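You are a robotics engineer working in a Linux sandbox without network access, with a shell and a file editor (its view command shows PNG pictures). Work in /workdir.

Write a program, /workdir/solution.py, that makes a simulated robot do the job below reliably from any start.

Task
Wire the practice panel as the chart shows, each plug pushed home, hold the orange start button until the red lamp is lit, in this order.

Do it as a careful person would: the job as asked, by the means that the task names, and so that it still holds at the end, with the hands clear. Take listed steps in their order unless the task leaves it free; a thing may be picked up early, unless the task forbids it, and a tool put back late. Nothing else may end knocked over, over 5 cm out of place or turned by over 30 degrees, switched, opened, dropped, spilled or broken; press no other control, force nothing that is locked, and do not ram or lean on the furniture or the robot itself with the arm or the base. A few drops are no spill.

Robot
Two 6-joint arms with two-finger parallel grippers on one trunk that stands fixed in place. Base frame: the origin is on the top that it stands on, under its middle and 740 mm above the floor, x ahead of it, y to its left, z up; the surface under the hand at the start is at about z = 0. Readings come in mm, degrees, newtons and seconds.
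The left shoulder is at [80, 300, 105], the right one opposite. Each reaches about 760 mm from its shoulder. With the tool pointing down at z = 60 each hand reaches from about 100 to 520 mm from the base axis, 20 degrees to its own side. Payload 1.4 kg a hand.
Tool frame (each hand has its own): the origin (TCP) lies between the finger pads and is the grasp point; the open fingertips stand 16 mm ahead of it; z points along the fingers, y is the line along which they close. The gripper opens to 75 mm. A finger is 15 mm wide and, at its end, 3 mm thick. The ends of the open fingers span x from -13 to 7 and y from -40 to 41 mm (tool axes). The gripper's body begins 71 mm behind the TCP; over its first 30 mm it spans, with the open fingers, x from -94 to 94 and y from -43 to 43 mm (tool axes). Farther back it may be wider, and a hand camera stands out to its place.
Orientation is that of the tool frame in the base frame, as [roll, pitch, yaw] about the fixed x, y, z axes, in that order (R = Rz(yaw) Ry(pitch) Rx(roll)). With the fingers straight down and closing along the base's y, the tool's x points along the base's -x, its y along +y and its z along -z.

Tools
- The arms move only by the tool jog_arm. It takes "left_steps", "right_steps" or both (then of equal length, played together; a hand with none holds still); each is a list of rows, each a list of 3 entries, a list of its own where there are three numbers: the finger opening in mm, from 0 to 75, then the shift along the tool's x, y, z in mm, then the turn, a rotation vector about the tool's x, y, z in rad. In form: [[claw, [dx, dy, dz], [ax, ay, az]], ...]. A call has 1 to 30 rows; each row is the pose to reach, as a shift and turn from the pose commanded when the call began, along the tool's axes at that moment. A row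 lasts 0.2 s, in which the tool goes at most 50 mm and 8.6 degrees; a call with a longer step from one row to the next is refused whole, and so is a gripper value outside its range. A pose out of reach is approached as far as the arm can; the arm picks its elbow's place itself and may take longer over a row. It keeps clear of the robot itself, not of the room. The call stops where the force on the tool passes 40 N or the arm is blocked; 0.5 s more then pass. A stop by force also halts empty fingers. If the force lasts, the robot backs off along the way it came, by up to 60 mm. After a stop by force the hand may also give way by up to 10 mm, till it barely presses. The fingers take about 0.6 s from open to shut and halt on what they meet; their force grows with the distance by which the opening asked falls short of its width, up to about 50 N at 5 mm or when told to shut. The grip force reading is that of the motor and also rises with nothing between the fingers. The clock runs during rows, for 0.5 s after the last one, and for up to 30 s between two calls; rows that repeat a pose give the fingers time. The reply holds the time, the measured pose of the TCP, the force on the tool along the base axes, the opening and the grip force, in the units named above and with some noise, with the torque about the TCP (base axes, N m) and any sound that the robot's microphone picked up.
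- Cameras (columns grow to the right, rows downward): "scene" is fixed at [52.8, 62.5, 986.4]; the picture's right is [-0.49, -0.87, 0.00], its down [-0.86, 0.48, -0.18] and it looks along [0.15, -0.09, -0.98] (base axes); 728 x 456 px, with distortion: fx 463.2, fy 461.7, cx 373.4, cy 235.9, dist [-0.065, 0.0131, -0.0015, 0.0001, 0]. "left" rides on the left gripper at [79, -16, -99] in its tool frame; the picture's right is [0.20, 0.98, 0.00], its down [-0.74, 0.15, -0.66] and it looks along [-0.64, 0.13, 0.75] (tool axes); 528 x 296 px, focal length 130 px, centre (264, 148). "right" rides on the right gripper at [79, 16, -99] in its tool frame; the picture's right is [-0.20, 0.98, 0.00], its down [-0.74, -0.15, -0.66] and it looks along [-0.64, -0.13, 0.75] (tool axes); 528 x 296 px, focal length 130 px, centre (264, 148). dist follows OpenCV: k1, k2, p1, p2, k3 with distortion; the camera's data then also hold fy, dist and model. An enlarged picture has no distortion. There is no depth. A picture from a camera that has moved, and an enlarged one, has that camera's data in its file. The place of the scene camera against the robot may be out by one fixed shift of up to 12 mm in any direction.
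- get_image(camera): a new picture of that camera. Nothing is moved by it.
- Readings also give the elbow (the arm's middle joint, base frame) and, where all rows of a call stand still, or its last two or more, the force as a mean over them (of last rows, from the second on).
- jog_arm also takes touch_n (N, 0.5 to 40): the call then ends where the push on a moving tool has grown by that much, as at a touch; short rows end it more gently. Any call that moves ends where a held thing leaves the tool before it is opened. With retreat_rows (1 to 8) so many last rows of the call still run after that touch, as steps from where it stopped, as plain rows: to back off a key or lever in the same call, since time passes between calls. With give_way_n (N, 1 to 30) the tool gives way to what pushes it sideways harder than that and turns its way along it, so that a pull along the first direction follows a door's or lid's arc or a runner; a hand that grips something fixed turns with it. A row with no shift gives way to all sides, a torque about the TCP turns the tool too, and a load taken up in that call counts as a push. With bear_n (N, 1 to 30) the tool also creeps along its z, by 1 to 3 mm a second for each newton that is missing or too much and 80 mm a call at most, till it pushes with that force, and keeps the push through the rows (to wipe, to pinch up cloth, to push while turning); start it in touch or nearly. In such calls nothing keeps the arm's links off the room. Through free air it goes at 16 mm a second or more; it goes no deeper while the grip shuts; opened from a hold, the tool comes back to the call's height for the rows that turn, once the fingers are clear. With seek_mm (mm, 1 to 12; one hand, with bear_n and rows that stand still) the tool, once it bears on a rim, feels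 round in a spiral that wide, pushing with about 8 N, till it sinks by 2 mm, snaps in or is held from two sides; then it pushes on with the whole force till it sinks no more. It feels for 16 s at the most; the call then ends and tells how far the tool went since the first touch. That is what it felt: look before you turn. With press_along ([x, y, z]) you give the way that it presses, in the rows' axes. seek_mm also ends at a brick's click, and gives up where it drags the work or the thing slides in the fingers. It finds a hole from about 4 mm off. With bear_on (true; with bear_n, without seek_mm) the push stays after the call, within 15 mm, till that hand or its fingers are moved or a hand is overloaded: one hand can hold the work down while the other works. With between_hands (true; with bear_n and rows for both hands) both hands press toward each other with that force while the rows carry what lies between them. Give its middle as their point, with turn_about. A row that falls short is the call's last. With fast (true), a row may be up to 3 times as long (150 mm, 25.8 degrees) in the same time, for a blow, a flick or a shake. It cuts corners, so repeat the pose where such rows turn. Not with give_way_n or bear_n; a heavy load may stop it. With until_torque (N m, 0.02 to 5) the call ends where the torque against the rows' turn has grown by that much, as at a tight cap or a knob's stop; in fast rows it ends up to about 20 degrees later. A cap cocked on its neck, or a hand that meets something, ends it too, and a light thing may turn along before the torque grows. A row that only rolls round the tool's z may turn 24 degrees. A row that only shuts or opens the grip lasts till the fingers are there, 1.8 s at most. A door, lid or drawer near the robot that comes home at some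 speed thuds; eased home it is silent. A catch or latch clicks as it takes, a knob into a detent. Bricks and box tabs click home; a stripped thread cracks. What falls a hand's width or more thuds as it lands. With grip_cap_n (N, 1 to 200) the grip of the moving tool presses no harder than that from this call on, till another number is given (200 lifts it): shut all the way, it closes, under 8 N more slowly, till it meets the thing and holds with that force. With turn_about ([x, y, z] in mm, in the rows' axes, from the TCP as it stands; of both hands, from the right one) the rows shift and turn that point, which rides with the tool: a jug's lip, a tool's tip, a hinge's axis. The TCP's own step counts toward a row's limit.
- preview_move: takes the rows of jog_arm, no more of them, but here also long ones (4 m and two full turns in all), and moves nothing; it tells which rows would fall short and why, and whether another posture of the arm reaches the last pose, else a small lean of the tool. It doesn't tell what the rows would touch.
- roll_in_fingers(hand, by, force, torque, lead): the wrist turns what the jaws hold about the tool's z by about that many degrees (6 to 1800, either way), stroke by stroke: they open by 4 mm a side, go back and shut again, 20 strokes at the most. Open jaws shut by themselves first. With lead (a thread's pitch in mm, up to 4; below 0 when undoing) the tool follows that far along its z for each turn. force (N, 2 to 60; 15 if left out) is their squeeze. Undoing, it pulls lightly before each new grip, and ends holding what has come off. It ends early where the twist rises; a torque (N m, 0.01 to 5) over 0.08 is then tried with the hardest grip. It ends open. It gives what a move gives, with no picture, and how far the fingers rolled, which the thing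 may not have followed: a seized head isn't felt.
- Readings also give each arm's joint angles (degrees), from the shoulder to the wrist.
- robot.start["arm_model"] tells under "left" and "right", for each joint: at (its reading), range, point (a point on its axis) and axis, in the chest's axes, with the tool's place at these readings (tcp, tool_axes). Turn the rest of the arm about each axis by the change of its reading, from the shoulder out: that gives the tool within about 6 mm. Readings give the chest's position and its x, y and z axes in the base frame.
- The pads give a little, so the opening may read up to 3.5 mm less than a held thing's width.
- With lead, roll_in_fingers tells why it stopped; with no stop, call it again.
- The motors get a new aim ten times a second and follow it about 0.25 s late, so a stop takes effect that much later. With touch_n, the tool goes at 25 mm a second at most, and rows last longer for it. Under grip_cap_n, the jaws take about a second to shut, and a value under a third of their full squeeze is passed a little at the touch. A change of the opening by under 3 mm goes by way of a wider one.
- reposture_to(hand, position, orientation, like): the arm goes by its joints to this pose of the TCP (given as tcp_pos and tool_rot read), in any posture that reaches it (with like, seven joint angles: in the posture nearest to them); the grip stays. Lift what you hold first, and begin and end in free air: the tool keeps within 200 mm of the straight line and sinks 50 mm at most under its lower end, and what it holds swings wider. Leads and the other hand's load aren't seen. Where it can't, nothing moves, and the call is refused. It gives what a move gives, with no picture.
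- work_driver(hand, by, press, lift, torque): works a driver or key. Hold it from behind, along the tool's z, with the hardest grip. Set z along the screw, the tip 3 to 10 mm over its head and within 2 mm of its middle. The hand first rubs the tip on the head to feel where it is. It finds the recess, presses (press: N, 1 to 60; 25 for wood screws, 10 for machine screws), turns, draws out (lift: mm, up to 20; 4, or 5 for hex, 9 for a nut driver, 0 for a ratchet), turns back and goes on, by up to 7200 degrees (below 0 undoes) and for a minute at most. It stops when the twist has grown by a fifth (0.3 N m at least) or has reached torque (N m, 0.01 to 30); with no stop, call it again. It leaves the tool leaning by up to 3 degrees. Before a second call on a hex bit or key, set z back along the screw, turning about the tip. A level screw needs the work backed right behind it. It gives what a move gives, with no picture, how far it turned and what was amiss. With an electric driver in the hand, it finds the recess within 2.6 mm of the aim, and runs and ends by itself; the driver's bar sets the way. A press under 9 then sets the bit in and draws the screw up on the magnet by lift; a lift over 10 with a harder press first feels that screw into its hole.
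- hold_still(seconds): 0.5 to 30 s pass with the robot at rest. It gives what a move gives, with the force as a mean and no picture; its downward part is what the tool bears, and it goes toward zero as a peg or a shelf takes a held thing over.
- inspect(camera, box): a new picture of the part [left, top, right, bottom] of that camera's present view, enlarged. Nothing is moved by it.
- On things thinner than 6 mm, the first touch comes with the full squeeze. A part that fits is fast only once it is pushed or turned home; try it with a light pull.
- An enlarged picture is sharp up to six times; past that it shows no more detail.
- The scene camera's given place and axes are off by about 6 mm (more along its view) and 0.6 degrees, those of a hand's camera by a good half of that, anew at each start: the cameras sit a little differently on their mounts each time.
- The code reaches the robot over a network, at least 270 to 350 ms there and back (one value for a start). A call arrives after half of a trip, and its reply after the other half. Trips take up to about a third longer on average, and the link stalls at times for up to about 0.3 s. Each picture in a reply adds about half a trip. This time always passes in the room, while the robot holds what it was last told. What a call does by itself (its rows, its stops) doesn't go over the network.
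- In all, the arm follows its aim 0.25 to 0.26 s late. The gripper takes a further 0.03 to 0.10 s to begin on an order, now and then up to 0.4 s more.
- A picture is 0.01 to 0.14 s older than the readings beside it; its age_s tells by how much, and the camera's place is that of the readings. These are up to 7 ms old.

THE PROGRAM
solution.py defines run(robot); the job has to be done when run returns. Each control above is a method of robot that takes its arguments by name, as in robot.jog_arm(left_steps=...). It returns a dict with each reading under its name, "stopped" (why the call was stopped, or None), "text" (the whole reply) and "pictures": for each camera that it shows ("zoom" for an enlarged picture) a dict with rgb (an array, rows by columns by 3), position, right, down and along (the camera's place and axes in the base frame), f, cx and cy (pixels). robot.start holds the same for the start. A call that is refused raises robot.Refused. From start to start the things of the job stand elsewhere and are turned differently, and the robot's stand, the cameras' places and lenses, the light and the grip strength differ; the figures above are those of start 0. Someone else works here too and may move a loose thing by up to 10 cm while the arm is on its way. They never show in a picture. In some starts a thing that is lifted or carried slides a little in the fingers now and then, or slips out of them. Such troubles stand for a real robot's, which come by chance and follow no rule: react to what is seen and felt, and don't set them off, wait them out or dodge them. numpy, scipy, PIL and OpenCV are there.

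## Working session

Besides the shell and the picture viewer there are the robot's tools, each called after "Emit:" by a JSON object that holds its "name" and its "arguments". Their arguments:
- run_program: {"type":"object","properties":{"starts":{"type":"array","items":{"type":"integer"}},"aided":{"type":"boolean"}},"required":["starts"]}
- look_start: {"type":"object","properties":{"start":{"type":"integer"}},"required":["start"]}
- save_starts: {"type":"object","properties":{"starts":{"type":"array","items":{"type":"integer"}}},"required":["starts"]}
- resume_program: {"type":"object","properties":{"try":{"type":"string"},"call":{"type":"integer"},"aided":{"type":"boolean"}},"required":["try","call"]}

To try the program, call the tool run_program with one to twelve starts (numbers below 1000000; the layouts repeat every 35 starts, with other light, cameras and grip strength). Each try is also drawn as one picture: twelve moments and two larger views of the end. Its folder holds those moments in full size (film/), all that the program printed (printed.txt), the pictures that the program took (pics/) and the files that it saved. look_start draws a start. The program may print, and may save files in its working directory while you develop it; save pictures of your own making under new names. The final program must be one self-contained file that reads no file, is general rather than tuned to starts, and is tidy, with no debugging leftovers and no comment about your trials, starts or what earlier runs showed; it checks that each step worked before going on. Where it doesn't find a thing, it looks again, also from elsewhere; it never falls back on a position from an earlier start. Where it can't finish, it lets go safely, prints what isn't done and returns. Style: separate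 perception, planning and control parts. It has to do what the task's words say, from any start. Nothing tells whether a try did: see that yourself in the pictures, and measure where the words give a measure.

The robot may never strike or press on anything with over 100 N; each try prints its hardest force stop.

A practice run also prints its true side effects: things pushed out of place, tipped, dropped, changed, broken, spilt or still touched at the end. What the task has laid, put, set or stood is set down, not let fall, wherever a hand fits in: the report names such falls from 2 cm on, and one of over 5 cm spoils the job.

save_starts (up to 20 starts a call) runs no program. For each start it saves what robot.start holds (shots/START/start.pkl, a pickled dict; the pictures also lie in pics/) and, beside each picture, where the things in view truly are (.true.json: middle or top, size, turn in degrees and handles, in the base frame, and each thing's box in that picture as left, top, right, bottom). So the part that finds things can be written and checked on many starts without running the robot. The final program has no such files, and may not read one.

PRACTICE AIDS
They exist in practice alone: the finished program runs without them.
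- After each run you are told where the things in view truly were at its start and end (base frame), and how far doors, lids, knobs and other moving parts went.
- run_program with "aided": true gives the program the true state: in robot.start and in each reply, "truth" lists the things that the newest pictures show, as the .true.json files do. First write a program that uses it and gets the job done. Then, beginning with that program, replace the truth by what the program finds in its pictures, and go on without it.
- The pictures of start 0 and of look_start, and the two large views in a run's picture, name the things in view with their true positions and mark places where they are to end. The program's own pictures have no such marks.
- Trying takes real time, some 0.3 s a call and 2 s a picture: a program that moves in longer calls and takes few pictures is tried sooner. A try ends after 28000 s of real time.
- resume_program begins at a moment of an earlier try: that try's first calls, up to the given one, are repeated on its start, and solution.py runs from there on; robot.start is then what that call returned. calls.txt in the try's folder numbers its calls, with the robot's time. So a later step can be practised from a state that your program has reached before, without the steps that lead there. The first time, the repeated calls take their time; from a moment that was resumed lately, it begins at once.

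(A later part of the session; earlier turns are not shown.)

```bash
cd /workdir && cat parts/a_geometry.py parts/b_models.py parts/c_pictures.py
```

```text
"""Wire the practice panel as its chart shows, then hold START until the RUN lamp is lit.

Every plug is picked from above, turned in the fingers against the panel's edge until it points
nearly along them, steered over its socket by the hand's camera and pushed home.

The parts are: geometry, models of the things and the robot, perception, planning, control, the job.
Lengths are in mm, angles in degrees. All places are in the panel's frame: the origin is on the table
under the panel's middle, x points away from the operator, y to the left and z up.
"""
from contextlib import suppress
from dataclasses import dataclass, field
from functools import partial, reduce
from itertools import combinations, product

import cv2
import numpy as np
from scipy.optimize import least_squares
from scipy.sparse.csgraph import dijkstra
from scipy.spatial.transform import Rotation

# ======================================================================================================
# Geometry
# ======================================================================================================

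UP = np.array([0.0, 0.0, 1.0])
IDENTITY = np.eye(4)


def unit(v):
    v = np.asarray(v, float)
    return v / np.maximum(np.linalg.norm(v, axis=-1, keepdims=True), 1e-12)


def length(v):
    return np.linalg.norm(v, axis=-1)


def heading(degrees):
    """Level unit vectors."""
    angle = np.radians(degrees)
    return np.stack([np.cos(angle), np.sin(angle), 0 * angle], -1)


def bearing(v):
    return np.degrees(np.arctan2(v[..., 1], v[..., 0]))


def dipped(azimuth, slope):
    """Unit vectors with a bearing that point below the level by a slope."""
    angle = np.radians(slope)[..., None]
    return np.cos(angle) * heading(azimuth) - np.sin(angle) * UP


def dip(v):
    return np.degrees(np.arctan2(-v[..., 2], length(v[..., :2])))


def angle_between(a, b):
    return np.degrees(np.arccos(np.clip((unit(a) * unit(b)).sum(-1), -1, 1)))


def turn(axis, degrees):
    """Rotation matrices about one axis."""
    cross = np.cross(np.eye(3), unit(axis))
    angle = np.radians(degrees)[..., None, None]
    return np.eye(3) + np.sin(angle) * cross + (1 - np.cos(angle)) * cross @ cross


def rotvec(R):
    return Rotation.from_matrix(R).as_rotvec(degrees=True)


def from_rotvec(v):
    return Rotation.from_rotvec(v, degrees=True).as_matrix()


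def turn_onto(a, b):
    """The least rotation that takes direction a to direction b."""
    return from_rotvec(unit(np.cross(a, b)) * angle_between(a, b))


def pose(R, p):
    T = np.zeros(np.broadcast_shapes(np.shape(R)[:-2], np.shape(p)[:-1]) + (4, 4))
    T[..., :3, :3], T[..., :3, 3], T[..., 3, 3] = R, p, 1
    return T


def frame(z, y, origin):
    """The pose with the given z axis whose y axis is nearest to the given one."""
    z, x = unit(z), unit(np.cross(y, z))
    return pose(np.stack(np.broadcast_arrays(x, np.cross(z, x), z), -1), origin)


def inv(T):
    return np.linalg.inv(T)


def apply(T, points):
    """Points moved by one pose, or by each pose of a stack."""
    points = np.asarray(points, float)
    shift = T[..., :3, 3] if points.ndim == 1 or T.ndim == 2 else T[..., None, :3, 3]
    return points @ np.swapaxes(T[..., :3, :3], -1, -2) + shift


def shifted(T, offset):
    return pose(T[..., :3, :3], T[..., :3, 3] + np.asarray(offset, float))


def nudged(T, change):
    """T turned about its own origin by the rotation vector change[:3] and shifted by change[3:]."""
    return pose(from_rotvec(change[:3]) @ T[:3, :3], T[:3, 3] + change[3:])


def change_between(A, B):
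    """The change for which nudged(A, change) is B."""
    return np.concatenate([rotvec(B[..., :3, :3] @ np.swapaxes(A[..., :3, :3], -1, -2)),
                           B[..., :3, 3] - A[..., :3, 3]], -1)


def placed(R, local, world):
    """The pose with rotation R that brings a point of its own frame to a point of the world."""
    return pose(R, world - R @ local)


def nearest_rotation(columns):
    u, _, vt = np.linalg.svd(np.array(columns, float).T)
    return u @ vt


def grid(*ranges):
    return [values.ravel() for values in np.meshgrid(*ranges)]


def cube(middle, half):
    return middle + half * np.stack(grid([-1, 1], [-1, 1], [-1, 1]), 1)


def disc(middle, radius):
    return middle + radius * heading(np.arange(12) * 30.0)


def segment_distance(points, a, b):
    share = np.clip((points - a) @ (b - a) / ((b - a) @ (b - a)), 0, 1)
    return length(points - a - share[..., None] * (b - a))


def box_distance(points, low, high):
    out = np.maximum(np.asarray(low) - points, points - np.asarray(high))
    return length(np.maximum(out, 0)) + np.minimum(out.max(-1), 0)
# ======================================================================================================
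# Models of the things and the robot
# ======================================================================================================

PANEL_HALF, PANEL_TOP = np.array([85.0, 150.0]), 52.0
SOCKET_TOP, SOCKET_RADIUS, BUTTON_TRAVEL = 54.5, 7.5, 4.0
SOCKETS = {'+24 V': (12, 122), '0 V': (-48, 122), 'FUSE 1': (12, 76), 'FUSE 2': (-48, 76),
           'JOG 13': (-8, 27), 'JOG 14': (-52, 27), 'START 13': (-8, -25), 'START 14': (-52, -25),
           'RUN X1': (-8, -75), 'RUN X2': (-52, -75), 'READY X1': (-8, -122), 'READY X2': (-52, -122)}
# name: x, y, radius, foot, top, colour
FITTINGS = {'FUSE': (48, 76, 8, 52, 62, 'dark'), 'JOG': (48, 27, 13.5, 58, 66, 'orange'),
            'START': (48, -25, 13.5, 58, 66, 'orange'), 'RUN': (48, -75, 14.2, 52, 62, 'red'),
            'READY': (48, -122, 14.2, 52, 62, 'green'), 'SUPPLY': (48, 122, 17, 52, 52, 'cyan')}
ROUND_PARTS = {name: (x, y, SOCKET_RADIUS, PANEL_TOP, SOCKET_TOP, {'+24 V': 'red', '0 V': 'blue'}.get(name, 'dark'))
               for name, (x, y) in SOCKETS.items()} | FITTINGS
LEAD_COLOURS, LEAD_LENGTH = ('red', 'yellow', 'green', 'blue'), 350.0

# The chart leans on a stand and shows the panel enlarged. Its origin is the middle of its lower edge.
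CHART_SCALE, CHART_MIDDLE, CHART_SIZE = 1.26, 156.0, np.array([195.0, 420.0, 268.0])
CHART_SLOPE = np.array([np.cos(np.radians(61.5)), 0, np.sin(np.radians(61.5))])
CHART_NORMAL = np.cross([0, 1, 0], -CHART_SLOPE)

# Boxes (low corner, high corner): the panel, its sockets, its buttons, and the neighbouring work place.
FIXED_BOXES = [([-85, -150, 0], [85, 150, PANEL_TOP]), ([-60, -130, 0], [20, 130, SOCKET_TOP]),
               ([34, -137, 0], [62, 85, 66]), ([215, 450, 0], [500, 950, 330])]
WORK_ZONE = ([-345, -560], [290, 560])
CHART_ZONE, BACK_WALL = ([150, -340, 0], [450, 340, 280]), 405.0

# A plug's origin is where the pin leaves the body; z runs along the pin and y stands on a flat of the body.
PIN_LENGTH, BODY_LENGTH, PLUG_RADIUS, BOOT_END = 18.0, 34.0, 6.0, 42.0
PIN_TIP, PLUG_MIDDLE = np.array([0, 0, PIN_LENGTH]), np.array([0, 0, -15.0])

# Where a plug picked off the table lies between the pads (tool frame), and how far behind its origin.
PINCH, HOLD_BACK, FINGER_TIP = np.array([-1.0, 0, 10.5]), 23.0, 16.0
FINGER_MARK, SHUT_TIPS = np.array([4.2, 1.5, 15.3]), np.array([2.0, 0, FINGER_TIP])
HELD_GAPS = (9.5, 14.0)


def top_of(name):
    x, y, _, _, top, _ = ROUND_PARTS[name]
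    return np.array([x, y, top], float)


def on_chart(x, y):
    return (CHART_MIDDLE + CHART_SCALE * x) * CHART_SLOPE + [0, CHART_SCALE * y, 0]


def seated_plug(socket):
    return frame(-UP, [0, 1, 0], top_of(socket))


def held_plug(angle, hold_back=HOLD_BACK, sunk=0.0):
    """A plug in the tool's frame, turned by an angle from the fingers toward the camera and sunk away from it."""
    R = turn([0, 1, 0], np.float64(angle))
    return pose(R, PINCH + np.asarray(hold_back)[..., None] * R[..., 2] - np.asarray(sunk)[..., None] * R[..., 0])


def grip_angle(held):
    return np.degrees(np.arctan2(held[0, 2], held[2, 2]))


def grip_place(held):
    """The hold_back and sunk of a held plug."""
    sunk, _, along = apply(inv(held), PINCH)
    return -along, sunk


def lathe(profile, sides):
    """Corners of a many-sided solid of revolution from (z, radius across the flats) pairs."""
    ring = heading((np.arange(sides) + 0.5) * 360 / sides) / np.cos(np.pi / sides)
    return np.concatenate([radius * ring + z * UP for z, radius in profile])


PLUG_PARTS = {'body': lathe([(0, 6), (-31, 6), (-BODY_LENGTH, 4.7)], 8),
              'boot': lathe([(-BODY_LENGTH, 3.7), (-BOOT_END, 2.5)], 12),
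              'pin': lathe([(0, 2), (15.5, 2), (PIN_LENGTH, 0.8)], 12)}


class Kinematics:
    """Closed-form kinematics of one arm in the robot's frame, from the robot's description of its joints.

    The joints are swing, shoulder, elbow, wrist pitch, wrist yaw and roll."""

    USED = [0, 1, 3, 4, 5, 6]

    def __init__(self, description, chest):
        self.at, self.limits, points, axes = (np.array(description[key], float)[self.USED]
                                              for key in ('at', 'range', 'point', 'axis'))
        self.points, self.axes = points + chest, unit(axes)
        self.home = pose(nearest_rotation(description['tool_axes']), np.array(description['tcp']) + chest)
        self.foot = self.points[0] * [1, 1, 0]
        wrist = self.points[5] + self.axes[5] * ((self.points[4] - self.points[5]) @ self.axes[5])
        self.wrist_in_tool = apply(inv(self.home), wrist)
        chain = (np.array([*self.points[1:4], wrist]) - self.foot) @ np.array([heading(bearing(wrist - self.foot)), UP]).T
        self.shoulder = chain[0]
        self.upper, self.fore, self.neck = length(np.diff(chain, axis=0))
        self.signs = np.sign([self.axes[0, 2], 1, 1, 1, self.axes[4] @ -self.home[:3, 0], self.axes[5] @ self.home[:3, 2]])
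        self.zero = np.zeros(6)
        self.zero = self.at - self.solve(self.home)[0]

    def links(self, q):
        """How the joint angles (..., 6) move each link from where the description has it."""
        T, moves = IDENTITY, []
        for point, axis, change in zip(self.points, self.axes, np.moveaxis(q - self.at, -1, 0)):
            T = T @ placed(turn(axis, change), point, point)
            moves.append(T)
        return moves

    def forward(self, q):
        return self.links(q)[-1] @ self.home

    def skeleton(self, q):
        """The shoulder, the elbow, the forearm's end and the wrist."""
        moves = self.links(q)
        return np.stack([apply(moves[0], self.points[1]), apply(moves[1], self.points[2]), apply(moves[2], self.points[3]),
                         apply(moves[5] @ self.home, self.wrist_in_tool)], -2)

    def solve(self, T):
        """Joint angles for tool poses (..., 4, 4), and how far they keep from the arm's limits."""
        wrist = apply(T, self.wrist_in_tool) - self.foot
        ahead = heading(bearing(wrist))
        x, y, z = (T[..., :3, k] for k in range(3))
        x_left, y_left, z_left = ((axis * np.cross(UP, ahead)).sum(-1) for axis in (x, y, z))
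        pitch = np.arctan2((z * ahead).sum(-1), z[..., 2]) % (2 * np.pi)
        out = length(wrist[..., :2]) - self.neck * np.sin(pitch) - self.shoulder[0]
        up = wrist[..., 2] - self.neck * np.cos(pitch) - self.shoulder[1]
        span = np.hypot(out, up)

        def corner(a, b, c):
            return np.arccos(np.clip((a * a + b * b - c * c) / (2 * a * b), -1, 1))
        shoulder = np.arctan2(out, up) - corner(self.upper, span, self.fore)
        elbow = np.pi - corner(self.upper, self.fore, span)
        angles = [np.radians(bearing(wrist)), shoulder, elbow, pitch - shoulder - elbow,
                  np.arcsin(np.clip(z_left, -1, 1)), np.arctan2(x_left, y_left)]
        q = np.degrees(np.stack(angles, -1)) * self.signs + self.zero
        return q, np.minimum(self.margin(q), self.upper + self.fore - 3 - span)

    def margin(self, q):
        return np.minimum(q - self.limits[:, 0], self.limits[:, 1] - q).min(-1)


class ArmModel:
    """Where a hand and its camera truly are for given joint readings.

    It learns the joints' offsets and the foot's pose from sightings of the panel. What is left over at the
    latest sighting is kept as a fix for the moves close by. The joints' stiffness is in N mm to the degree."""

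    STIFFNESS = np.radians([80, 80, 80, 10, 10, 10]) * 1000
    SPREAD = np.r_[3, 3, 3, 3, 3, 3, 1, 1, 1, 15, 15, 3]
    SCATTER = np.r_[0.4, 0.4, 0.4, 1.5, 1.5, 1.5]

    def __init__(self, kinematics, robot_pose, seat):
        self.kinematics, self.seat = kinematics, seat
        self.drawn_foot = robot_pose @ pose(np.eye(3), kinematics.foot)
        self.errors, self.fix, self.sightings = np.zeros(12), IDENTITY, []

    @property
    def base(self):
        return self.fix @ nudged(self.drawn_foot, self.errors[6:]) @ pose(np.eye(3), -self.kinematics.foot)

    @property
    def foot(self):
        return apply(self.base, self.kinematics.foot)

    @property
    def doubt(self):
        """By how many degrees and millimetres the camera's pose may be out."""
        return [(4.0, 20.0), (1.9, 10.0), (1.4, 7.0), (1.0, 5.0)][min(len(self.sightings), 3)]

    def tool(self, q):
        return self.base @ self.kinematics.forward(q + self.errors[:6])

    def skeleton(self, q):
        return apply(self.base, self.kinematics.skeleton(q + self.errors[:6]))

    def solve(self, T):
        true, margin = self.kinematics.solve(inv(self.base) @ T)
        q = true - self.errors[:6]
        return q, np.minimum(margin + 2, self.kinematics.margin(q))

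    def aim_to_press(self, q, point, force):
        """The aim of the motors with which a point of the tool presses down with a force at these joint angles."""
        sinks = apply(self.tool(q[..., None, :]), point)[..., 2] - apply(self.tool(q[..., None, :] + np.eye(6)), point)[..., 2]
        return q + force * np.degrees(sinks) / self.STIFFNESS

    def learn(self, q, camera):
        self.sightings = [(p, c) for p, c in self.sightings if np.abs(p - q).max() > 8] + [(q, camera)]
        joints, cameras = map(np.array, zip(*self.sightings))
        self.fix, tools = IDENTITY, cameras @ inv(self.seat)

        def misfit(errors):
            self.errors = errors
            return np.r_[(change_between(self.tool(joints), tools) / self.SCATTER).ravel(), errors / self.SPREAD]
        self.errors = least_squares(misfit, self.errors, loss='soft_l1', f_scale=2, x_scale=self.SPREAD, max_nfev=12).x
        self.fix = tools[-1] @ inv(self.tool(q))
# ======================================================================================================
# Perception: pictures, spots, edges and the fingers
# ======================================================================================================

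CIRCLE = heading(np.arange(16) * 22.5)[:, :2]


def camera_pose(picture):
    return pose(nearest_rotation([picture[key] for key in ('right', 'down', 'along')]), picture['position'])


class View:
    """A picture as a pinhole camera. Its pose (axes: right, down, along) is in doubt by (degrees, mm).

    located tells whether the pose has been corrected by the panel in the picture."""

    def __init__(self, picture, camera, doubt):
        self.rgb = np.ascontiguousarray(picture['rgb'], np.uint8)
        self.f = float(picture['f'])
        self.centre = np.array([picture['cx'], picture['cy']], float) - 0.5
        self.size = np.array(self.rgb.shape[1::-1])
        self.pose, self.doubt, self.located = camera, np.repeat(doubt, 3), False
        if 'dist' in picture:
            bent, straight = (np.array([[self.f, 0, self.centre[0]], [0, fy, self.centre[1]], [0, 0, 1]])
                              for fy in (picture['fy'], self.f))
            self.rgb = cv2.undistort(self.rgb, bent, np.array(picture['dist']), None, straight)

    @property
    def eye(self):
        return self.pose[:3, 3]

    def project(self, points, camera=None):
        camera = self.pose if camera is None else camera
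        p = (np.asarray(points, float) - camera[:3, 3]) @ camera[:3, :3]
        return self.f * p[..., :2] / np.maximum(p[..., 2:], 1e-3) + self.centre

    def rays(self, pixels):
        xy = (np.asarray(pixels, float) - self.centre) / self.f
        return unit(np.concatenate([xy, np.ones_like(xy[..., :1])], -1)) @ self.pose[:3, :3].T

    def on_level(self, pixels, z):
        rays = self.rays(pixels)
        return self.eye + rays * ((z - self.eye[2]) / np.minimum(rays[..., 2], -1e-3))[..., None]

    def scale_at(self, point):
        """Pixels to the millimetre."""
        return self.f / max((point - self.eye) @ self.pose[:3, 2], 20)

    def shows(self, pixels, border=1):
        return ((pixels >= border) & (pixels <= self.size - 1 - border)).all(-1)

    def sample(self, pixels, image=None):
        image = self.rgb if image is None else image
        flat = np.clip(np.asarray(pixels, np.float32).reshape(-1, 2), -9, 9999)
        grid = np.resize(flat, (len(flat) // 1024 + 1, 1024, 2))
        values = cv2.remap(image, grid, None, cv2.INTER_LINEAR, borderMode=cv2.BORDER_REPLICATE)
        return values.reshape(-1, *image.shape[2:])[:len(flat)].reshape(np.shape(pixels)[:-1] + image.shape[2:])

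    def mask(self, points):
        """The pixels that the convex hull of the points covers."""
        covered = np.zeros(self.rgb.shape[:2], np.uint8)
        pairs = (points[:, None] + np.linspace(0, 1, 9)[:, None, None, None] * (points - points[:, None])).reshape(-1, 3)
        pairs = pairs[(pairs - self.eye) @ self.pose[:3, 2] > 10]
        if len(pairs):
            cv2.fillConvexPoly(covered, cv2.convexHull(np.clip(self.project(pairs), -2e4, 2e4).astype(np.int32)), 1)
        return covered > 0


def colour_name(rgb, white):
    r, g, b = np.asarray(rgb, float) / np.maximum(white, 1)
    top, low = max(r, g, b), min(r, g, b)
    if top - low < 0.14 or top - low < 0.3 * top:
        return 'dark' if top < 0.75 else 'white'
    hue = np.degrees(np.arctan2(np.sqrt(3) * (g - b), 2 * r - g - b)) % 360
    names = [(13, 'red'), (37, 'orange'), (75, 'yellow'), (175, 'green'), (207, 'cyan'), (290, 'blue'), (361, 'red')]
    return next(name for limit, name in names if hue < limit)


@dataclass
class Spots:
    pixels: np.ndarray
    radii: np.ndarray
    colours: np.ndarray


def find_spots(view):
    """Compact dark or coloured spots on a white ground."""
    grey = view.rgb.min(2)
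    found = []
    for level in range(36, 215, 16):
        for contour in cv2.findContours((grey < level).astype(np.uint8), cv2.RETR_LIST, cv2.CHAIN_APPROX_NONE)[0]:
            if not 6 <= len(contour) <= 900 or cv2.contourArea(contour, True) > 0:
                continue
            x, y, w, h = cv2.boundingRect(contour)
            if x == 0 or y == 0 or x + w >= view.size[0] or y + h >= view.size[1] or min(w, h) < 2:
                continue
            m = cv2.moments(cv2.drawContours(np.zeros((h, w), np.uint8), [contour - [x, y]], 0, 1, -1), True)
            spread = np.array([[m['mu20'], m['mu11']], [m['mu11'], m['mu02']]]) / m['m00'] + np.eye(2) / 12
            values, axes = np.linalg.eigh(spread)
            radii = 2 * np.sqrt(values)
            if m['m00'] < 0.9 * np.pi * radii.prod() or radii[1] > 6 * radii[0]:
                continue
            middle = np.array([x + m['m10'] / m['m00'], y + m['m01'] / m['m00']])
            outside = view.sample(middle + (CIRCLE * (1.3 * radii + 1.5)) @ axes.T).astype(float)
            inside = np.median(view.sample(middle + (CIRCLE * 0.62 * radii) @ axes.T), 0)
            white = np.median(outside[np.argsort(outside.min(1))[len(CIRCLE) // 3:]], 0)
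            if white.min() >= 0.78 * white.max() and inside.min() <= 0.72 * white.min():
                off_level = abs(level - (inside.min() + white.min()) / 2)
                found.append((off_level, middle, np.sqrt(radii.prod()), colour_name(inside, white)))
    spots = [(np.full(2, -999.0), 1.0, 'none')]
    for _, middle, radius, name in sorted(found, key=lambda spot: spot[0]):
        if all(np.hypot(*(middle - other)) > 0.7 * min(radius, r) + 0.5 or max(radius, r) > 1.8 * min(radius, r)
               for other, r, _ in spots):
            spots.append((middle, radius, name))
    return Spots(*map(np.array, zip(*spots)))


def profiles(view, image, pixels, normals, steps):
    along = np.stack([-normals[:, 1], normals[:, 0]], 1)
    lines = pixels[:, None] + steps[:, None] * normals[:, None]
    return sum(view.sample(lines + k * along[:, None], image) for k in (-0.7, 0, 0.7)) / 3


def steepest(rise, offsets):
    """The offset of each row's peak, near ones preferred, and its height (0 where there is none)."""
    best = (rise[:, 1:-1] * (1 - 0.4 * (offsets[1:-1] / offsets[-1]) ** 2)).argmax(1) + 1
    before, peak, after = (rise[np.arange(len(best)), best + k] for k in (-1, 0, 1))
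    fraction = np.clip(0.5 * (after - before) / np.maximum(2 * peak - before - after, 1e-6), -1, 1)
    return offsets[best] + 0.5 * fraction, peak * ((peak >= before) & (peak >= after))


def find_edges(view, image, pixels, normals, reach):
    """Where the image rises most steeply along each normal within reach pixels, and by how much."""
    steps = np.arange(-reach - 1.5, reach + 1.75, 0.5)
    profile = profiles(view, image, pixels, normals, steps)
    offsets, heights = steepest(profile[:, 4:] - profile[:, :-4], steps[2:-2])
    return pixels + offsets[:, None] * normals, heights * view.shows(pixels, 2)


def centre_edges(view, pixels, normals):
    """Edges moved to where the colour changes fastest, which does not favour the darker side."""
    steps = np.arange(-3, 3.25, 0.5)
    profile = profiles(view, view.rgb.astype(np.float32), pixels, normals, steps)
    mix = (profile * unit(profile[:, -1] - profile[:, 0])[:, None]).sum(-1)
    offsets, heights = steepest(mix[:, 4:] - mix[:, :-4], steps[2:-2])
    return pixels + (offsets * (heights > 0))[:, None] * normals


def find_fingertip(view, tip):
    """The pixel of a dark fingertip that is near the given point; None where it does not stand out."""
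    end, root, beside = view.project([tip, tip + [0, np.sign(tip[1]), -10], tip + [0, 1, 0]])
    along = unit(end - root)
    steps = np.arange(-16, 10, 0.1)[:, None, None] * along + np.arange(-12, 12, 0.1)[:, None] * [along[1], -along[0]]
    pixels = end + length(beside - end) * steps
    patch = view.sample(pixels).max(2)
    dark, light = np.percentile(patch[:30], 8), np.median(patch)
    count, labels = cv2.connectedComponents((patch < (dark + light) / 2).astype(np.uint8))
    finger = labels == 1 + np.bincount(labels[0], minlength=count + 1)[1:].argmax()
    widths = finger.sum(1) / 10
    last = np.flatnonzero(np.r_[9, widths[1:]] > 1.2)[-1]
    if light < 1.5 * dark + 10 or not 60 < last < len(widths) - 5 or not 2 < widths[last - 25] < 9:
        return None
    return pixels[last - 20:last][finger[last - 20:last]].mean(0)


def find_camera_seat(view, gap):
    """The camera's true pose from the open fingers, for a view posed in the tool's frame; or None."""
    tips = np.array([FINGER_MARK + [0, gap / 2, 0]] * 2) * [[1, 1, 1], [1, -1, 1]]
    pixels = [find_fingertip(view, tip) for tip in tips]
    if any(pixel is None for pixel in pixels):
        return None
    result = least_squares(lambda shift: (view.project(tips, shifted(view.pose, shift)) - pixels).ravel(), np.zeros(3))
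    return shifted(view.pose, result.x) if length(result.fun) < 0.8 * view.scale_at(tips[0]) else None
```

```bash
cd /workdir && cat parts/d_panel.py parts/e_plugs.py
```

```text
# ======================================================================================================
# Perception: the panel and the chart
# ======================================================================================================


class Board:
    """A flat pattern of spots: their places in its own frame, radii and colours, and its face's normal."""

    def __init__(self, points, radii, colours, normal):
        self.points, self.radii = np.array(points, float), np.array(radii, float)
        self.colours, self.normal = np.array(colours), normal

    def match(self, view, spots, place, camera, slack):
        """Parts and spots that agree in colour, size and place (slack in mm at the board), and a score."""
        points = apply(place, self.points)
        local = apply(inv(camera), points)
        seen = unit(np.c_[(spots.pixels - view.centre) / view.f, np.ones(len(spots.radii))])
        miss = length(unit(local)[:, None] - seen) * length(local)[:, None]
        slant = np.abs(unit(points - camera[:3, 3]) @ (place[:3, :3] @ self.normal))
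        radii = self.radii * view.f / length(local) * np.sqrt((slant + 0.15) / np.maximum(unit(local)[:, 2], 0.1) ** 3)
        ratio = (spots.radii + 0.5) / (radii[:, None] + 0.5)
        miss[(self.colours[:, None] != spots.colours) | (ratio < 0.62) | (ratio > 1.45)] = np.inf
        nearest = miss.argmin(1)
        parts = np.flatnonzero((miss.min(1) < slack) & (miss.argmin(0)[nearest] == np.arange(len(points))))
        return parts, nearest[parts], float(np.sum(1 - 0.6 * miss[parts, nearest[parts]] / slack))

    def fit_camera(self, view, spots, place, camera, doubt):
        """The camera pose that explains the spots best, near the view's own; and its score."""
        change = change_between(view.pose, camera)
        for slack in (15, 9):
            parts, hits, _ = self.match(view, spots, place, nudged(view.pose, change), slack)
            points, noise = apply(place, self.points[parts]), 0.3 + 0.04 * spots.radii[hits, None]

            def misfit(c):
                return np.r_[((view.project(points, nudged(view.pose, c)) - spots.pixels[hits]) / noise).ravel(), c / doubt]
            change = least_squares(misfit, change, loss='soft_l1', x_scale=doubt, max_nfev=25).x
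        camera = nudged(view.pose, change)
        return camera, self.match(view, spots, place, camera, 6)[2]

    def search(self, view, spots, doubt):
        """Where the board stands on the table: its place, the camera pose that goes with it, and a score."""
        options = [(i, view.on_level(spots.pixels[j], self.points[i, 2]) * [1, 1, 0])
                   for i, j in zip(*np.nonzero(self.colours[:, None] == spots.colours)) if self.colours[i] != 'dark']
        places = []
        for n, (i, p) in enumerate(options):
            for k, q in options[:n]:
                a, b = self.points[[i, k]] * [1, 1, 0]
                if length(b - a) > 40 and 0.82 < length(q - p) / length(b - a) < 1.2:
                    places.append(placed(turn(UP, bearing(q - p) - bearing(b - a)), (a + b) / 2, (p + q) / 2))
        places.sort(key=lambda place: -self.match(view, spots, place, view.pose, 15)[2])
        results = [(place, *self.fit_camera(view, spots, place, view.pose, doubt)) for place in places[:4]]
        return max(results, key=lambda result: result[2], default=(None, None, 0))

    def locate_camera(self, view, spots):
        """The camera's true pose from the board at the origin, and a score."""
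        distances = length(self.points - view.eye)
        drawn, seen = unit(self.points - view.eye), view.rays(spots.pixels)
        near = length(drawn[:, None] - seen) < (10 + view.doubt[3]) / distances[:, None] + 2.5 * np.radians(view.doubt[0])
        cameras = [nudged(view.pose, np.r_[np.degrees(np.cross(seen[j], drawn[i])), 0, 0, 0])
                   for i, j in zip(*np.nonzero(near & (self.colours[:, None] == spots.colours)))]
        cameras.sort(key=lambda camera: -self.match(view, spots, IDENTITY, camera, 15)[2])
        results = [self.fit_camera(view, spots, IDENTITY, camera, view.doubt) for camera in cameras[:3]]
        return max(results, key=lambda result: result[1], default=(view.pose, 0))


PANEL = Board([(x, y, (foot + top) / 2) for x, y, _, foot, top, _ in ROUND_PARTS.values()],
              [part[2] for part in ROUND_PARTS.values()], [part[5] for part in ROUND_PARTS.values()], UP)
CHART = Board([on_chart(*part[:2]) for part in ROUND_PARTS.values()],
              [CHART_SCALE * part[2] for part in ROUND_PARTS.values()],
              [part[5] for part in ROUND_PARTS.values()], CHART_NORMAL)


def round_outline(name, eye):
    """The silhouette of a round part: points, outward directions, and which of them face the eye."""
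    x, y, radius, foot, top, _ = ROUND_PARTS[name]
    out = heading(np.arange(28) * 360 / 28)
    near = out[:, :2] @ (eye[:2] - [x, y]) > radius
    return [x, y, 0] + radius * out + np.where(near, foot, top)[:, None] * UP, out, near


def square_outline(middle, half, count):
    out = np.repeat(heading(np.arange(4) * 90.0), count, 0)
    along = np.tile(np.linspace(-0.85, 0.85, count), 4)[:, None] * np.cross(UP, out)
    return middle + (out + along) * np.r_[half, 0], out


def panel_outline(eye):
    """Points on the panel's level edges, and the directions in which they get lighter."""
    pieces = [round_outline(name, eye)[:2] for name in SOCKETS]
    for name in ('FUSE', 'RUN', 'READY'):
        points, out, near = round_outline(name, eye)
        pieces.append((points[near], out[near]))
    pieces.append(square_outline(top_of('SUPPLY'), [15, 15], 6))
    points, out = square_outline(PANEL_TOP * UP, PANEL_HALF, 16)
    return tuple(map(np.concatenate, zip(*pieces, (points, -out))))


def refine_on_panel(view, camera):
    """Sharpen a camera pose on the panel's edges. Gives the pose and how many edges agree with it."""
    image = np.log(view.rgb.min(2).astype(np.float32) + 20)
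    change, agreeing = change_between(view.pose, camera), 0
    for reach in (2.5, 1.0):
        points, out = panel_outline(camera[:3, 3])
        seen = view.shows(view.project(points, camera), 3) & ((points - camera[:3, 3]) @ camera[:3, 2] > 15)
        if seen.sum() < 20:
            return camera, 0
        points, out = points[seen], out[seen]
        pixels = view.project(points, camera)
        normals = unit(view.project(points + 0.05 * np.cross(UP, out), camera) - pixels) @ [[0, -1], [1, 0]]
        normals *= np.sign(((view.project(points + 0.05 * out, camera) - pixels) * normals).sum(1))[:, None]
        scale = view.f / np.median(length(points - camera[:3, 3]))
        edges, heights = find_edges(view, image, pixels, normals, np.ceil(1 + reach * scale))
        points, normals, edges = (a[heights > 0.15] for a in (points, normals, edges))
        if len(points) < 20:
            return camera, 0
        edges = centre_edges(view, edges, normals)

        def misfit(c):
            miss = ((view.project(points, nudged(view.pose, c)) - edges) * normals).sum(1)
            return np.r_[miss / (0.25 + 0.08 * scale), c / view.doubt]
        result = least_squares(misfit, change, loss='cauchy', x_scale=view.doubt, max_nfev=20)
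        change, agreeing = result.x, int((np.abs(result.fun[:-6]) < 2).sum())
        camera = nudged(view.pose, change)
    return camera, agreeing


def find_panel(view):
    """The panel's place in the frame of the view's pose, or None."""
    place, _, score = PANEL.search(view, find_spots(view), view.doubt)
    return place if score >= 9 else None


def locate_on_panel(view):
    """Correct the view's pose by the panel in it. Tells whether enough of the panel was seen."""
    camera, score = PANEL.locate_camera(view, find_spots(view))
    known = bool(view.doubt[0] < 2)
    starts = [camera] * (score >= (2 if known else 5)) + [view.pose] * (known and score < 5)
    camera, agreeing = max((refine_on_panel(view, start) for start in starts), key=lambda r: r[1], default=(None, 0))
    if agreeing >= 50 and (np.abs(change_between(view.pose, camera)) < 4 * view.doubt).all():
        view.pose, view.located = camera, True
    return view.located


def read_chart(view):
    """The chart's place and its wiring {colour: two sockets}; either is None where it was not made out."""
    place, camera, score = CHART.search(view, find_spots(view), np.repeat([3.0, 15.0], 3))
    if score < 5.5:
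        return None, None
    ends = {}
    for name, (x, y) in SOCKETS.items():
        disc, paper = (view.project(apply(place, [on_chart(*xy) for xy in [x, y] + radius * CIRCLE]), camera)
                       for radius in (4.5, 12))
        around = view.sample(paper).astype(float)
        white = np.median(around[np.argsort(around.min(1))[len(CIRCLE) // 2:]], 0)
        readable = view.shows(disc).all() and white.min() > 0.75 * white.max()
        ends.setdefault(colour_name(np.median(view.sample(disc), 0), white) if readable else 'unseen', []).append(name)
    ends.pop('dark', None)
    whole = sorted(ends) == sorted(LEAD_COLOURS) and all(len(pair) == 2 for pair in ends.values())
    sheet = view.pose @ inv(camera) @ place
    middle = apply(sheet, on_chart(0, 0)) * [1, 1, 0]
    return placed(turn(UP, bearing(sheet[:3, 1]) - 90), on_chart(0, 0) * [1, 1, 0], middle), ends if whole else None


def lamp_glow(view):
    """How bright the RUN lamp is against the panel around it, in red, green and blue."""
    lens = top_of('RUN') + np.concatenate([radius * heading(np.arange(12) * 30.0) for radius in (3, 6, 9)])
    around = top_of('RUN') * [1, 1, 0] + PANEL_TOP * UP + 21 * heading(np.arange(24) * 15.0)
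    return np.median(view.sample(view.project(lens)), 0) / np.percentile(view.sample(view.project(around)), 70, axis=0)


def is_lit(glow, unlit):
    """A lit lamp outshines the panel, so that it looks much brighter red, or white."""
    return glow[0] > 1.4 * unlit[0] or (glow[0] > unlit[0] and (glow[1:] > unlit[1:] + 0.35).all())
# ======================================================================================================
# Perception: plugs
# ======================================================================================================


def tint(view, colour):
    """How much each pixel looks like a lead's colour, or like the brass of a pin: about 0 to 1."""
    r, g, b = np.moveaxis(view.rgb.astype(np.float32), 2, 0)
    top = np.maximum(np.maximum(r, g), b) + 20
    if colour == 'red':
        return np.clip((r - np.maximum(g, b) - 0.8 * np.abs(g - b)) / top / 0.55, 0, 1)
    if colour == 'yellow':
        return np.clip((np.minimum(r, g) - b - np.maximum(np.abs(r - g) - 0.15 * top, 0)) / top / 0.55, 0, 1)
    if colour == 'green':
        return np.clip(((g - r) / top - 0.15) / 0.4, 0, 1) * np.clip((g - b) / top / 0.12, 0, 1)
    if colour == 'blue':
        return np.clip((b - np.maximum(r, g)) / top / 0.4, 0, 1)
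    return np.clip((r - b) / top / 0.4 + 0.3, 0, 1.5)


def stencil(along, across):
    return np.array([(z, w) for z in along for w in across], float)


# Points (along the plug, across it) on the parts of a plug and beside them.
STENCILS = {'body': stencil((-3, -9, -15, -21, -27), (-4, 0, 4)), 'boot': stencil((-37, -41), (0,)),
            'beside': stencil((-3, -11, -19, -27), (-9.5, 9.5)), 'neck': stencil((-41,), (-6, 6)),
            'front': stencil((5,), (-4.5, 4.5)), 'rim': stencil((2.5,), (-4, 4)), 'pin': stencil((8, 13), (0,)),
            'cable': stencil((-47, -52, -57), (-6, -4, -2, 0, 2, 4, 6)),
            'beyond': stencil((24, 28, 32), (-6, -4, -2, 0, 2, 4, 6))}


class Witness:
    """A view tinted for one lead. visible(points) tells which points nothing known hides from it."""

    def __init__(self, view, colour, visible=lambda points: True):
        self.view, self.visible = view, visible
        self.lead, self.brass = tint(view, colour), tint(view, 'brass')

    def under(self, plugs, name, image):
        """The image under a stencil for a stack of plug poses."""
        origins, axes, points = plugs[:, None, :3, 3], plugs[:, None, :3, 2], STENCILS[name]
        across = unit(np.cross(axes, origins - self.view.eye))
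        return self.view.sample(self.view.project(origins + points[:, :1] * axes + points[:, 1:] * across), image)

    def likeness(self, plugs):
        """How well each pose explains a whole plug: up to about 1."""
        body, beside, front, neck, boot, pin = (self.under(plugs, name, self.lead).mean(1)
                                                for name in ('body', 'beside', 'front', 'neck', 'boot', 'pin'))
        cable, beyond = (self.under(plugs, name, self.lead).reshape(len(plugs), 3, -1).max(2).mean(1)
                         for name in ('cable', 'beyond'))
        return 0.7 * (body - 0.7 * beside - 0.25 * front - 0.2 * neck) + body * (0.15 * (boot - pin + cable) - 0.1 * beyond)

    def front_likeness(self, plugs):
        """How well each pose explains the front of a plug and its pin."""
        body, beside, front, rim = (self.under(plugs, name, self.lead)[:, :count].mean(1)
                                    for name, count in (('body', 6), ('beside', 4), ('front', 2), ('rim', 2)))
        pin = self.under(plugs, 'pin', self.brass).mean(1) - self.under(plugs, 'front', self.brass).mean(1)
        return body - 0.7 * beside - 0.4 * (front + rim) + 0.5 * pin

    def fill(self, points):
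        """How much of the picture close around each point has the lead's colour."""
        right, down = self.view.pose[:3, :2].T
        pixels = self.view.project(points[:, None] + 3.5 * (CIRCLE[::2, :1] * right + CIRCLE[::2, 1:] * down))
        return (self.view.sample(pixels, self.lead) * self.view.shows(pixels)).mean(1)


def plug_outline(view, plug):
    """Points on the plug's silhouette (in its own frame), their pixels, outward normals and parts."""
    hulls = {}
    for name, corners in PLUG_PARTS.items():
        pixels = view.project(apply(plug, corners)).astype(np.float32)
        order = cv2.convexHull(pixels, returnPoints=False)[:, 0]
        hulls[name] = corners[order], pixels[order]
    found = []
    for name, (corners, pixels) in hulls.items():
        others = [hull[1] for other, hull in hulls.items() if other != name]
        for a, b, p, q in zip(corners, np.roll(corners, -1, 0), pixels, np.roll(pixels, -1, 0)):
            normal = unit([q[1] - p[1], p[0] - q[0]])
            count = int(length(b - a) / 1.5 + 0.6) * (length(q - p) > 0.3)
            for share in (np.arange(count) + 0.5) / max(count, 1):
                pixel = p + share * (q - p)
                if all(cv2.pointPolygonTest(hull, tuple(map(float, pixel + normal)), True) < -1 for hull in others):
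                    found.append((a + share * (b - a), normal, name))
    return tuple(map(np.array, zip(*found)))


class Trace:
    """The edges that a picture has within reach mm of a plug's outline."""

    def __init__(self, witness, plug, reach):
        view, scale = witness.view, witness.view.scale_at(plug[:3, 3])
        points, normals, names = plug_outline(view, plug)
        pixels = view.project(apply(plug, points))
        seen = view.shows(pixels, 3) & witness.visible(apply(plug, points))
        edges, heights, on_pin = pixels.copy(), np.zeros(len(pixels)), names == 'pin'
        for part, image in ((seen & ~on_pin, witness.lead), (seen & on_pin, witness.brass)):
            if part.any():
                edges[part], heights[part] = find_edges(view, -image, pixels[part], normals[part], np.ceil(1 + reach * scale))
        good = heights > np.where(on_pin, 0.06, 0.12)
        if (good & on_pin).any():
            edges[good & on_pin] = centre_edges(view, edges[good & on_pin], normals[good & on_pin])
        self.view, self.noise = view, 0.35 + 0.1 * scale * reach
        self.counts = np.maximum([(seen & ~on_pin).sum(), (seen & on_pin).sum()], 8)
        self.points, self.normals, self.edges, self.on_pin = points[good], normals[good], edges[good], on_pin[good]

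    def misses(self, plug, swell):
        """By how many standard deviations each edge is off. Blur may make the body swell a little."""
        across = ((self.view.project(apply(plug, self.points)) - self.edges) * self.normals).sum(1)
        return (across + swell * ~self.on_pin) / self.noise

    def shares(self, plug, swell):
        near = np.abs(self.misses(plug, swell)) < 2
        return np.array([(near & ~self.on_pin).sum(), (near & self.on_pin).sum()]) / self.counts


@dataclass
class Sighting:
    """A plug's pose, and the least shares of its body's and its pin's outline that the pictures bear out."""
    pose: np.ndarray
    body: float = 0.0
    pin: float = 0.0
    likeness: float = 0.0

    @property
    def middle(self):
        return apply(self.pose, PLUG_MIDDLE)

    @property
    def worth(self):
        return self.body + self.likeness

    @property
    def front_worth(self):
        return self.body + 0.5 * self.pin


def fit_plug(witnesses, plug, doubts):
    """Sharpen a plug's pose on its outline. doubts(pose) gives what speaks against a pose, in standard deviations."""
    swells = np.zeros(len(witnesses))
    for reach in (3.0, 1.5, 0.8):
        traces, start = [Trace(witness, plug, reach) for witness in witnesses], plug
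        if min(len(trace.points) for trace in traces) < 10:
            return Sighting(plug)

        def moved(c):
            return start @ pose(from_rotvec([c[0], c[1], 0]), c[2:5])

        def misfit(c):
            guess = moved(c)
            miss = np.concatenate([trace.misses(guess, swell) for trace, swell in zip(traces, c[5:])])
            return np.r_[0.6 * np.sign(miss) * np.sqrt(np.log1p(miss ** 2)), doubts(guess), c[5:] / 0.3]
        change = least_squares(misfit, np.r_[np.zeros(5), swells], max_nfev=15).x
        plug, swells = moved(change), change[5:]
    shares = np.min([trace.shares(plug, swell) for trace, swell in zip(traces, swells)], 0)
    return Sighting(plug, *shares, np.mean([witness.likeness(plug[None])[0] for witness in witnesses]))


def likely_plugs(witnesses, middles, axes):
    """For each middle the direction in which it looks most like a plug, where it does at all."""
    options = []
    for part in np.array_split(middles, 1 + len(middles) * len(axes) // 6000) if len(middles) else []:
        plugs = frame(axes, UP, part[:, None] - PLUG_MIDDLE[2] * axes)
        scores = np.mean([witness.likeness(plugs.reshape(-1, 4, 4)) for witness in witnesses], 0).reshape(len(part), -1)
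        options += [Sighting(row[score.argmax()], likeness=score.max()) for row, score in zip(plugs, scores) if score.max() > 0.4]
    return options


def distinct(view, sightings, apart):
    """The five surest sightings that lie apart in a picture."""
    kept = []
    for sighting in sorted(sightings, key=lambda s: -s.worth):
        if len(kept) < 5 and all(length(view.project(sighting.middle) - view.project(other.middle))
                                 > apart * view.scale_at(other.middle) for other in kept):
            kept.append(sighting)
    return kept


def unlikely_pixels(view, room):
    """Where the picture shows things that have a lead's colour but are no loose plug."""
    hulls = [apply(seated_plug(socket), PLUG_PARTS['body'] * [1.3, 1.3, 1]) for socket in room.seated]
    hulls += [disc(top_of(name), ROUND_PARTS[name][2]) for name in ('JOG', 'START', 'RUN', 'READY')]
    if room.chart is not None:
        hulls.append(apply(room.chart, [up * CHART_SLOPE + [0, y, 0] for up in (15, 310) for y in (-210, 210)]))
    return reduce(np.logical_or, map(view.mask, hulls))


def find_lying_plugs(view, colour, ignored, expected=None):
    """Plugs that lie flat on the table or the panel, or as high and as steep as an expected one; the surest first."""
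    witness, options = Witness(view, colour), []
    rows, columns = np.nonzero((witness.lead > 0.45) & ~ignored)
    pixels = np.stack([columns, rows], 1)[::1 + len(rows) // 20000]
    stances = [(PLUG_RADIUS, 0.0), (PANEL_TOP + PLUG_RADIUS, 0.0)]
    if expected is not None:
        stances.append((apply(expected, PLUG_MIDDLE)[2], np.clip(dip(expected[:3, 2]), -85, 85)))
    for kind, (level, slope) in enumerate(stances):
        middles = np.unique(np.round(view.on_level(pixels, level) / [2.5, 2.5, 1]), axis=0) * [2.5, 2.5, 1]
        outside = box_distance(middles[:, :2], -PANEL_HALF, PANEL_HALF)
        middles = middles[(outside > 0, outside < 0, outside < 150)[kind] & (box_distance(middles[:, :2], *WORK_ZONE) < 0)]
        fill = witness.fill(middles)
        options += likely_plugs([witness], middles[np.argsort(-fill)[:min((fill > 0.5).sum(), 1500)]],
                                dipped(np.r_[0:360:10.0], slope))

    def fit(start):
        return fit_plug([witness], start.pose, lambda plug: [(apply(plug, PLUG_MIDDLE)[2] - start.middle[2]) / 2.5,
                                                             (dip(plug[:3, 2]) - dip(start.pose[:3, 2])) / 3])
    sure = 1.33 if expected is None else 1.15
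    return [sighting for sighting in distinct(view, map(fit, distinct(view, options, 11)), 9) if sighting.worth > sure]


def find_plugs_in_space(views, colour, room, around):
    """Loose plugs in any attitude near a point, by two views of them; the surest first."""
    witnesses = [Witness(view, colour) for view in views]
    middles = np.stack(grid(*(np.r_[-120:121:3.0] + value for value in around[:2]), np.r_[6:125:3.0]), 1)
    for witness in witnesses:
        middles = middles[witness.view.sample(witness.view.project(middles), witness.lead) > 0.45]
    middles = middles[room.solid_distance(middles) > 3]
    fill = np.min([witness.fill(middles) for witness in witnesses], 0)
    axes = dipped(*grid(np.r_[0:360:15.0], [-35.0, -15, 0, 15, 35, 55, 70, 85]))
    options = likely_plugs(witnesses, middles[np.argsort(-fill)[:min((fill > 0.5).sum(), 500)]], axes)
    fits = (fit_plug(witnesses, option.pose, lambda plug: []) for option in distinct(views[0], options, 6))
    return [sighting for sighting in distinct(views[0], fits, 12) if sighting.worth > 1.05]


def clear_of_fingers(eye, held, points):
    """Which points of a held plug an eye sees in front of the pads, where it is well lit (tool frame)."""
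    clear = (points - PINCH) @ held[:3, 2] > 3
    for y in np.sign(eye[1]) * np.array([PLUG_RADIUS, PLUG_RADIUS + 3]):
        share = (y - eye[1]) / (points[:, 1] - eye[1])
        x, _, z = (eye + share[:, None] * (points - eye)).T
        clear &= ~((share < 1.08) & (x < 9) & (z < FINGER_TIP + 2))
    return clear


def find_held_plug(views, colour, before):
    """The plug between the fingers, for views posed in the tool's frame; or None.

    The pads keep it in the hand's middle plane. A view from the side shows all the rest. The hand's own camera
    sees that plane nearly edge-on, so with it alone the earlier grip angle is trusted unless another fits much better."""
    witnesses = [Witness(view, colour) for view in views]
    angle, sunk = grip_angle(before), grip_place(before)[1]
    sideways = any(abs(unit(view.eye - PINCH)[1]) > 0.3 for view in views)
    plane = 0.5 if len(views) > 1 else 0.1

    def fit(start, spread):
        def doubts(held):
            return [(grip_place(held)[1] - sunk) / (10 if sideways else 2.5), (grip_angle(held) - grip_angle(start)) / spread,
                    (held[1, 3] - before[1, 3]) / plane, np.degrees(held[1, 2] - before[1, 2]) / (0.3 + 2 * plane)]
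        for witness in witnesses:
            witness.visible = partial(clear_of_fingers, witness.view.eye, start)
        return fit_plug(witnesses, start, doubts)

    def likeliest(angles, sinkings):
        starts = held_plug(*grid(angles, np.r_[5:38:1.5], sinkings))
        return starts[sum(witness.front_likeness(starts) for witness in witnesses).argmax()]

    best = fit(before, 20 if sideways else 0.7)
    if sideways and best.front_worth < 1.1:
        others = [fit(likeliest(angle + np.r_[-span:span + 1:span / 6], np.r_[-8:13:2.0]), 20) for span in (12, 42)]
        best = max(best, *others, key=lambda s: s.front_worth)
    if not sideways and best.front_worth < 1.0:
        best = max(best, fit(likeliest([angle], [sunk]), 0.7), key=lambda s: s.front_worth)
    if not sideways and best.front_worth < 0.8:
        turned = max((fit(likeliest([other], [sunk]), 6) for other in (5, 25, 45, 65, 85)), key=lambda s: s.front_worth)
        best = turned if turned.front_worth > max(best.front_worth + 0.3, 1.05) else best
    return best if best.front_worth > 0.6 else None


def find_standing_plug(view, colour, socket):
    """How far a plug stands out of a socket beyond home; None if none is seen in it."""
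    lowest = SOCKET_TOP + (5 if ROUND_PARTS[socket][5] == colour else -3)
    witness, home = Witness(view, colour, lambda points: points[:, 2] > lowest), seated_plug(socket)

    def doubts(plug):
        return [*((plug[:2, 3] - home[:2, 3]) / 0.4), *(np.degrees(plug[:2, 2]) / 2)]
    best = max((fit_plug([witness], shifted(home, rise * UP), doubts) for rise in (0, 5, 10)), key=lambda s: s.worth)
    return best.pose[2, 3] - SOCKET_TOP if best.worth > 0.8 else None
```

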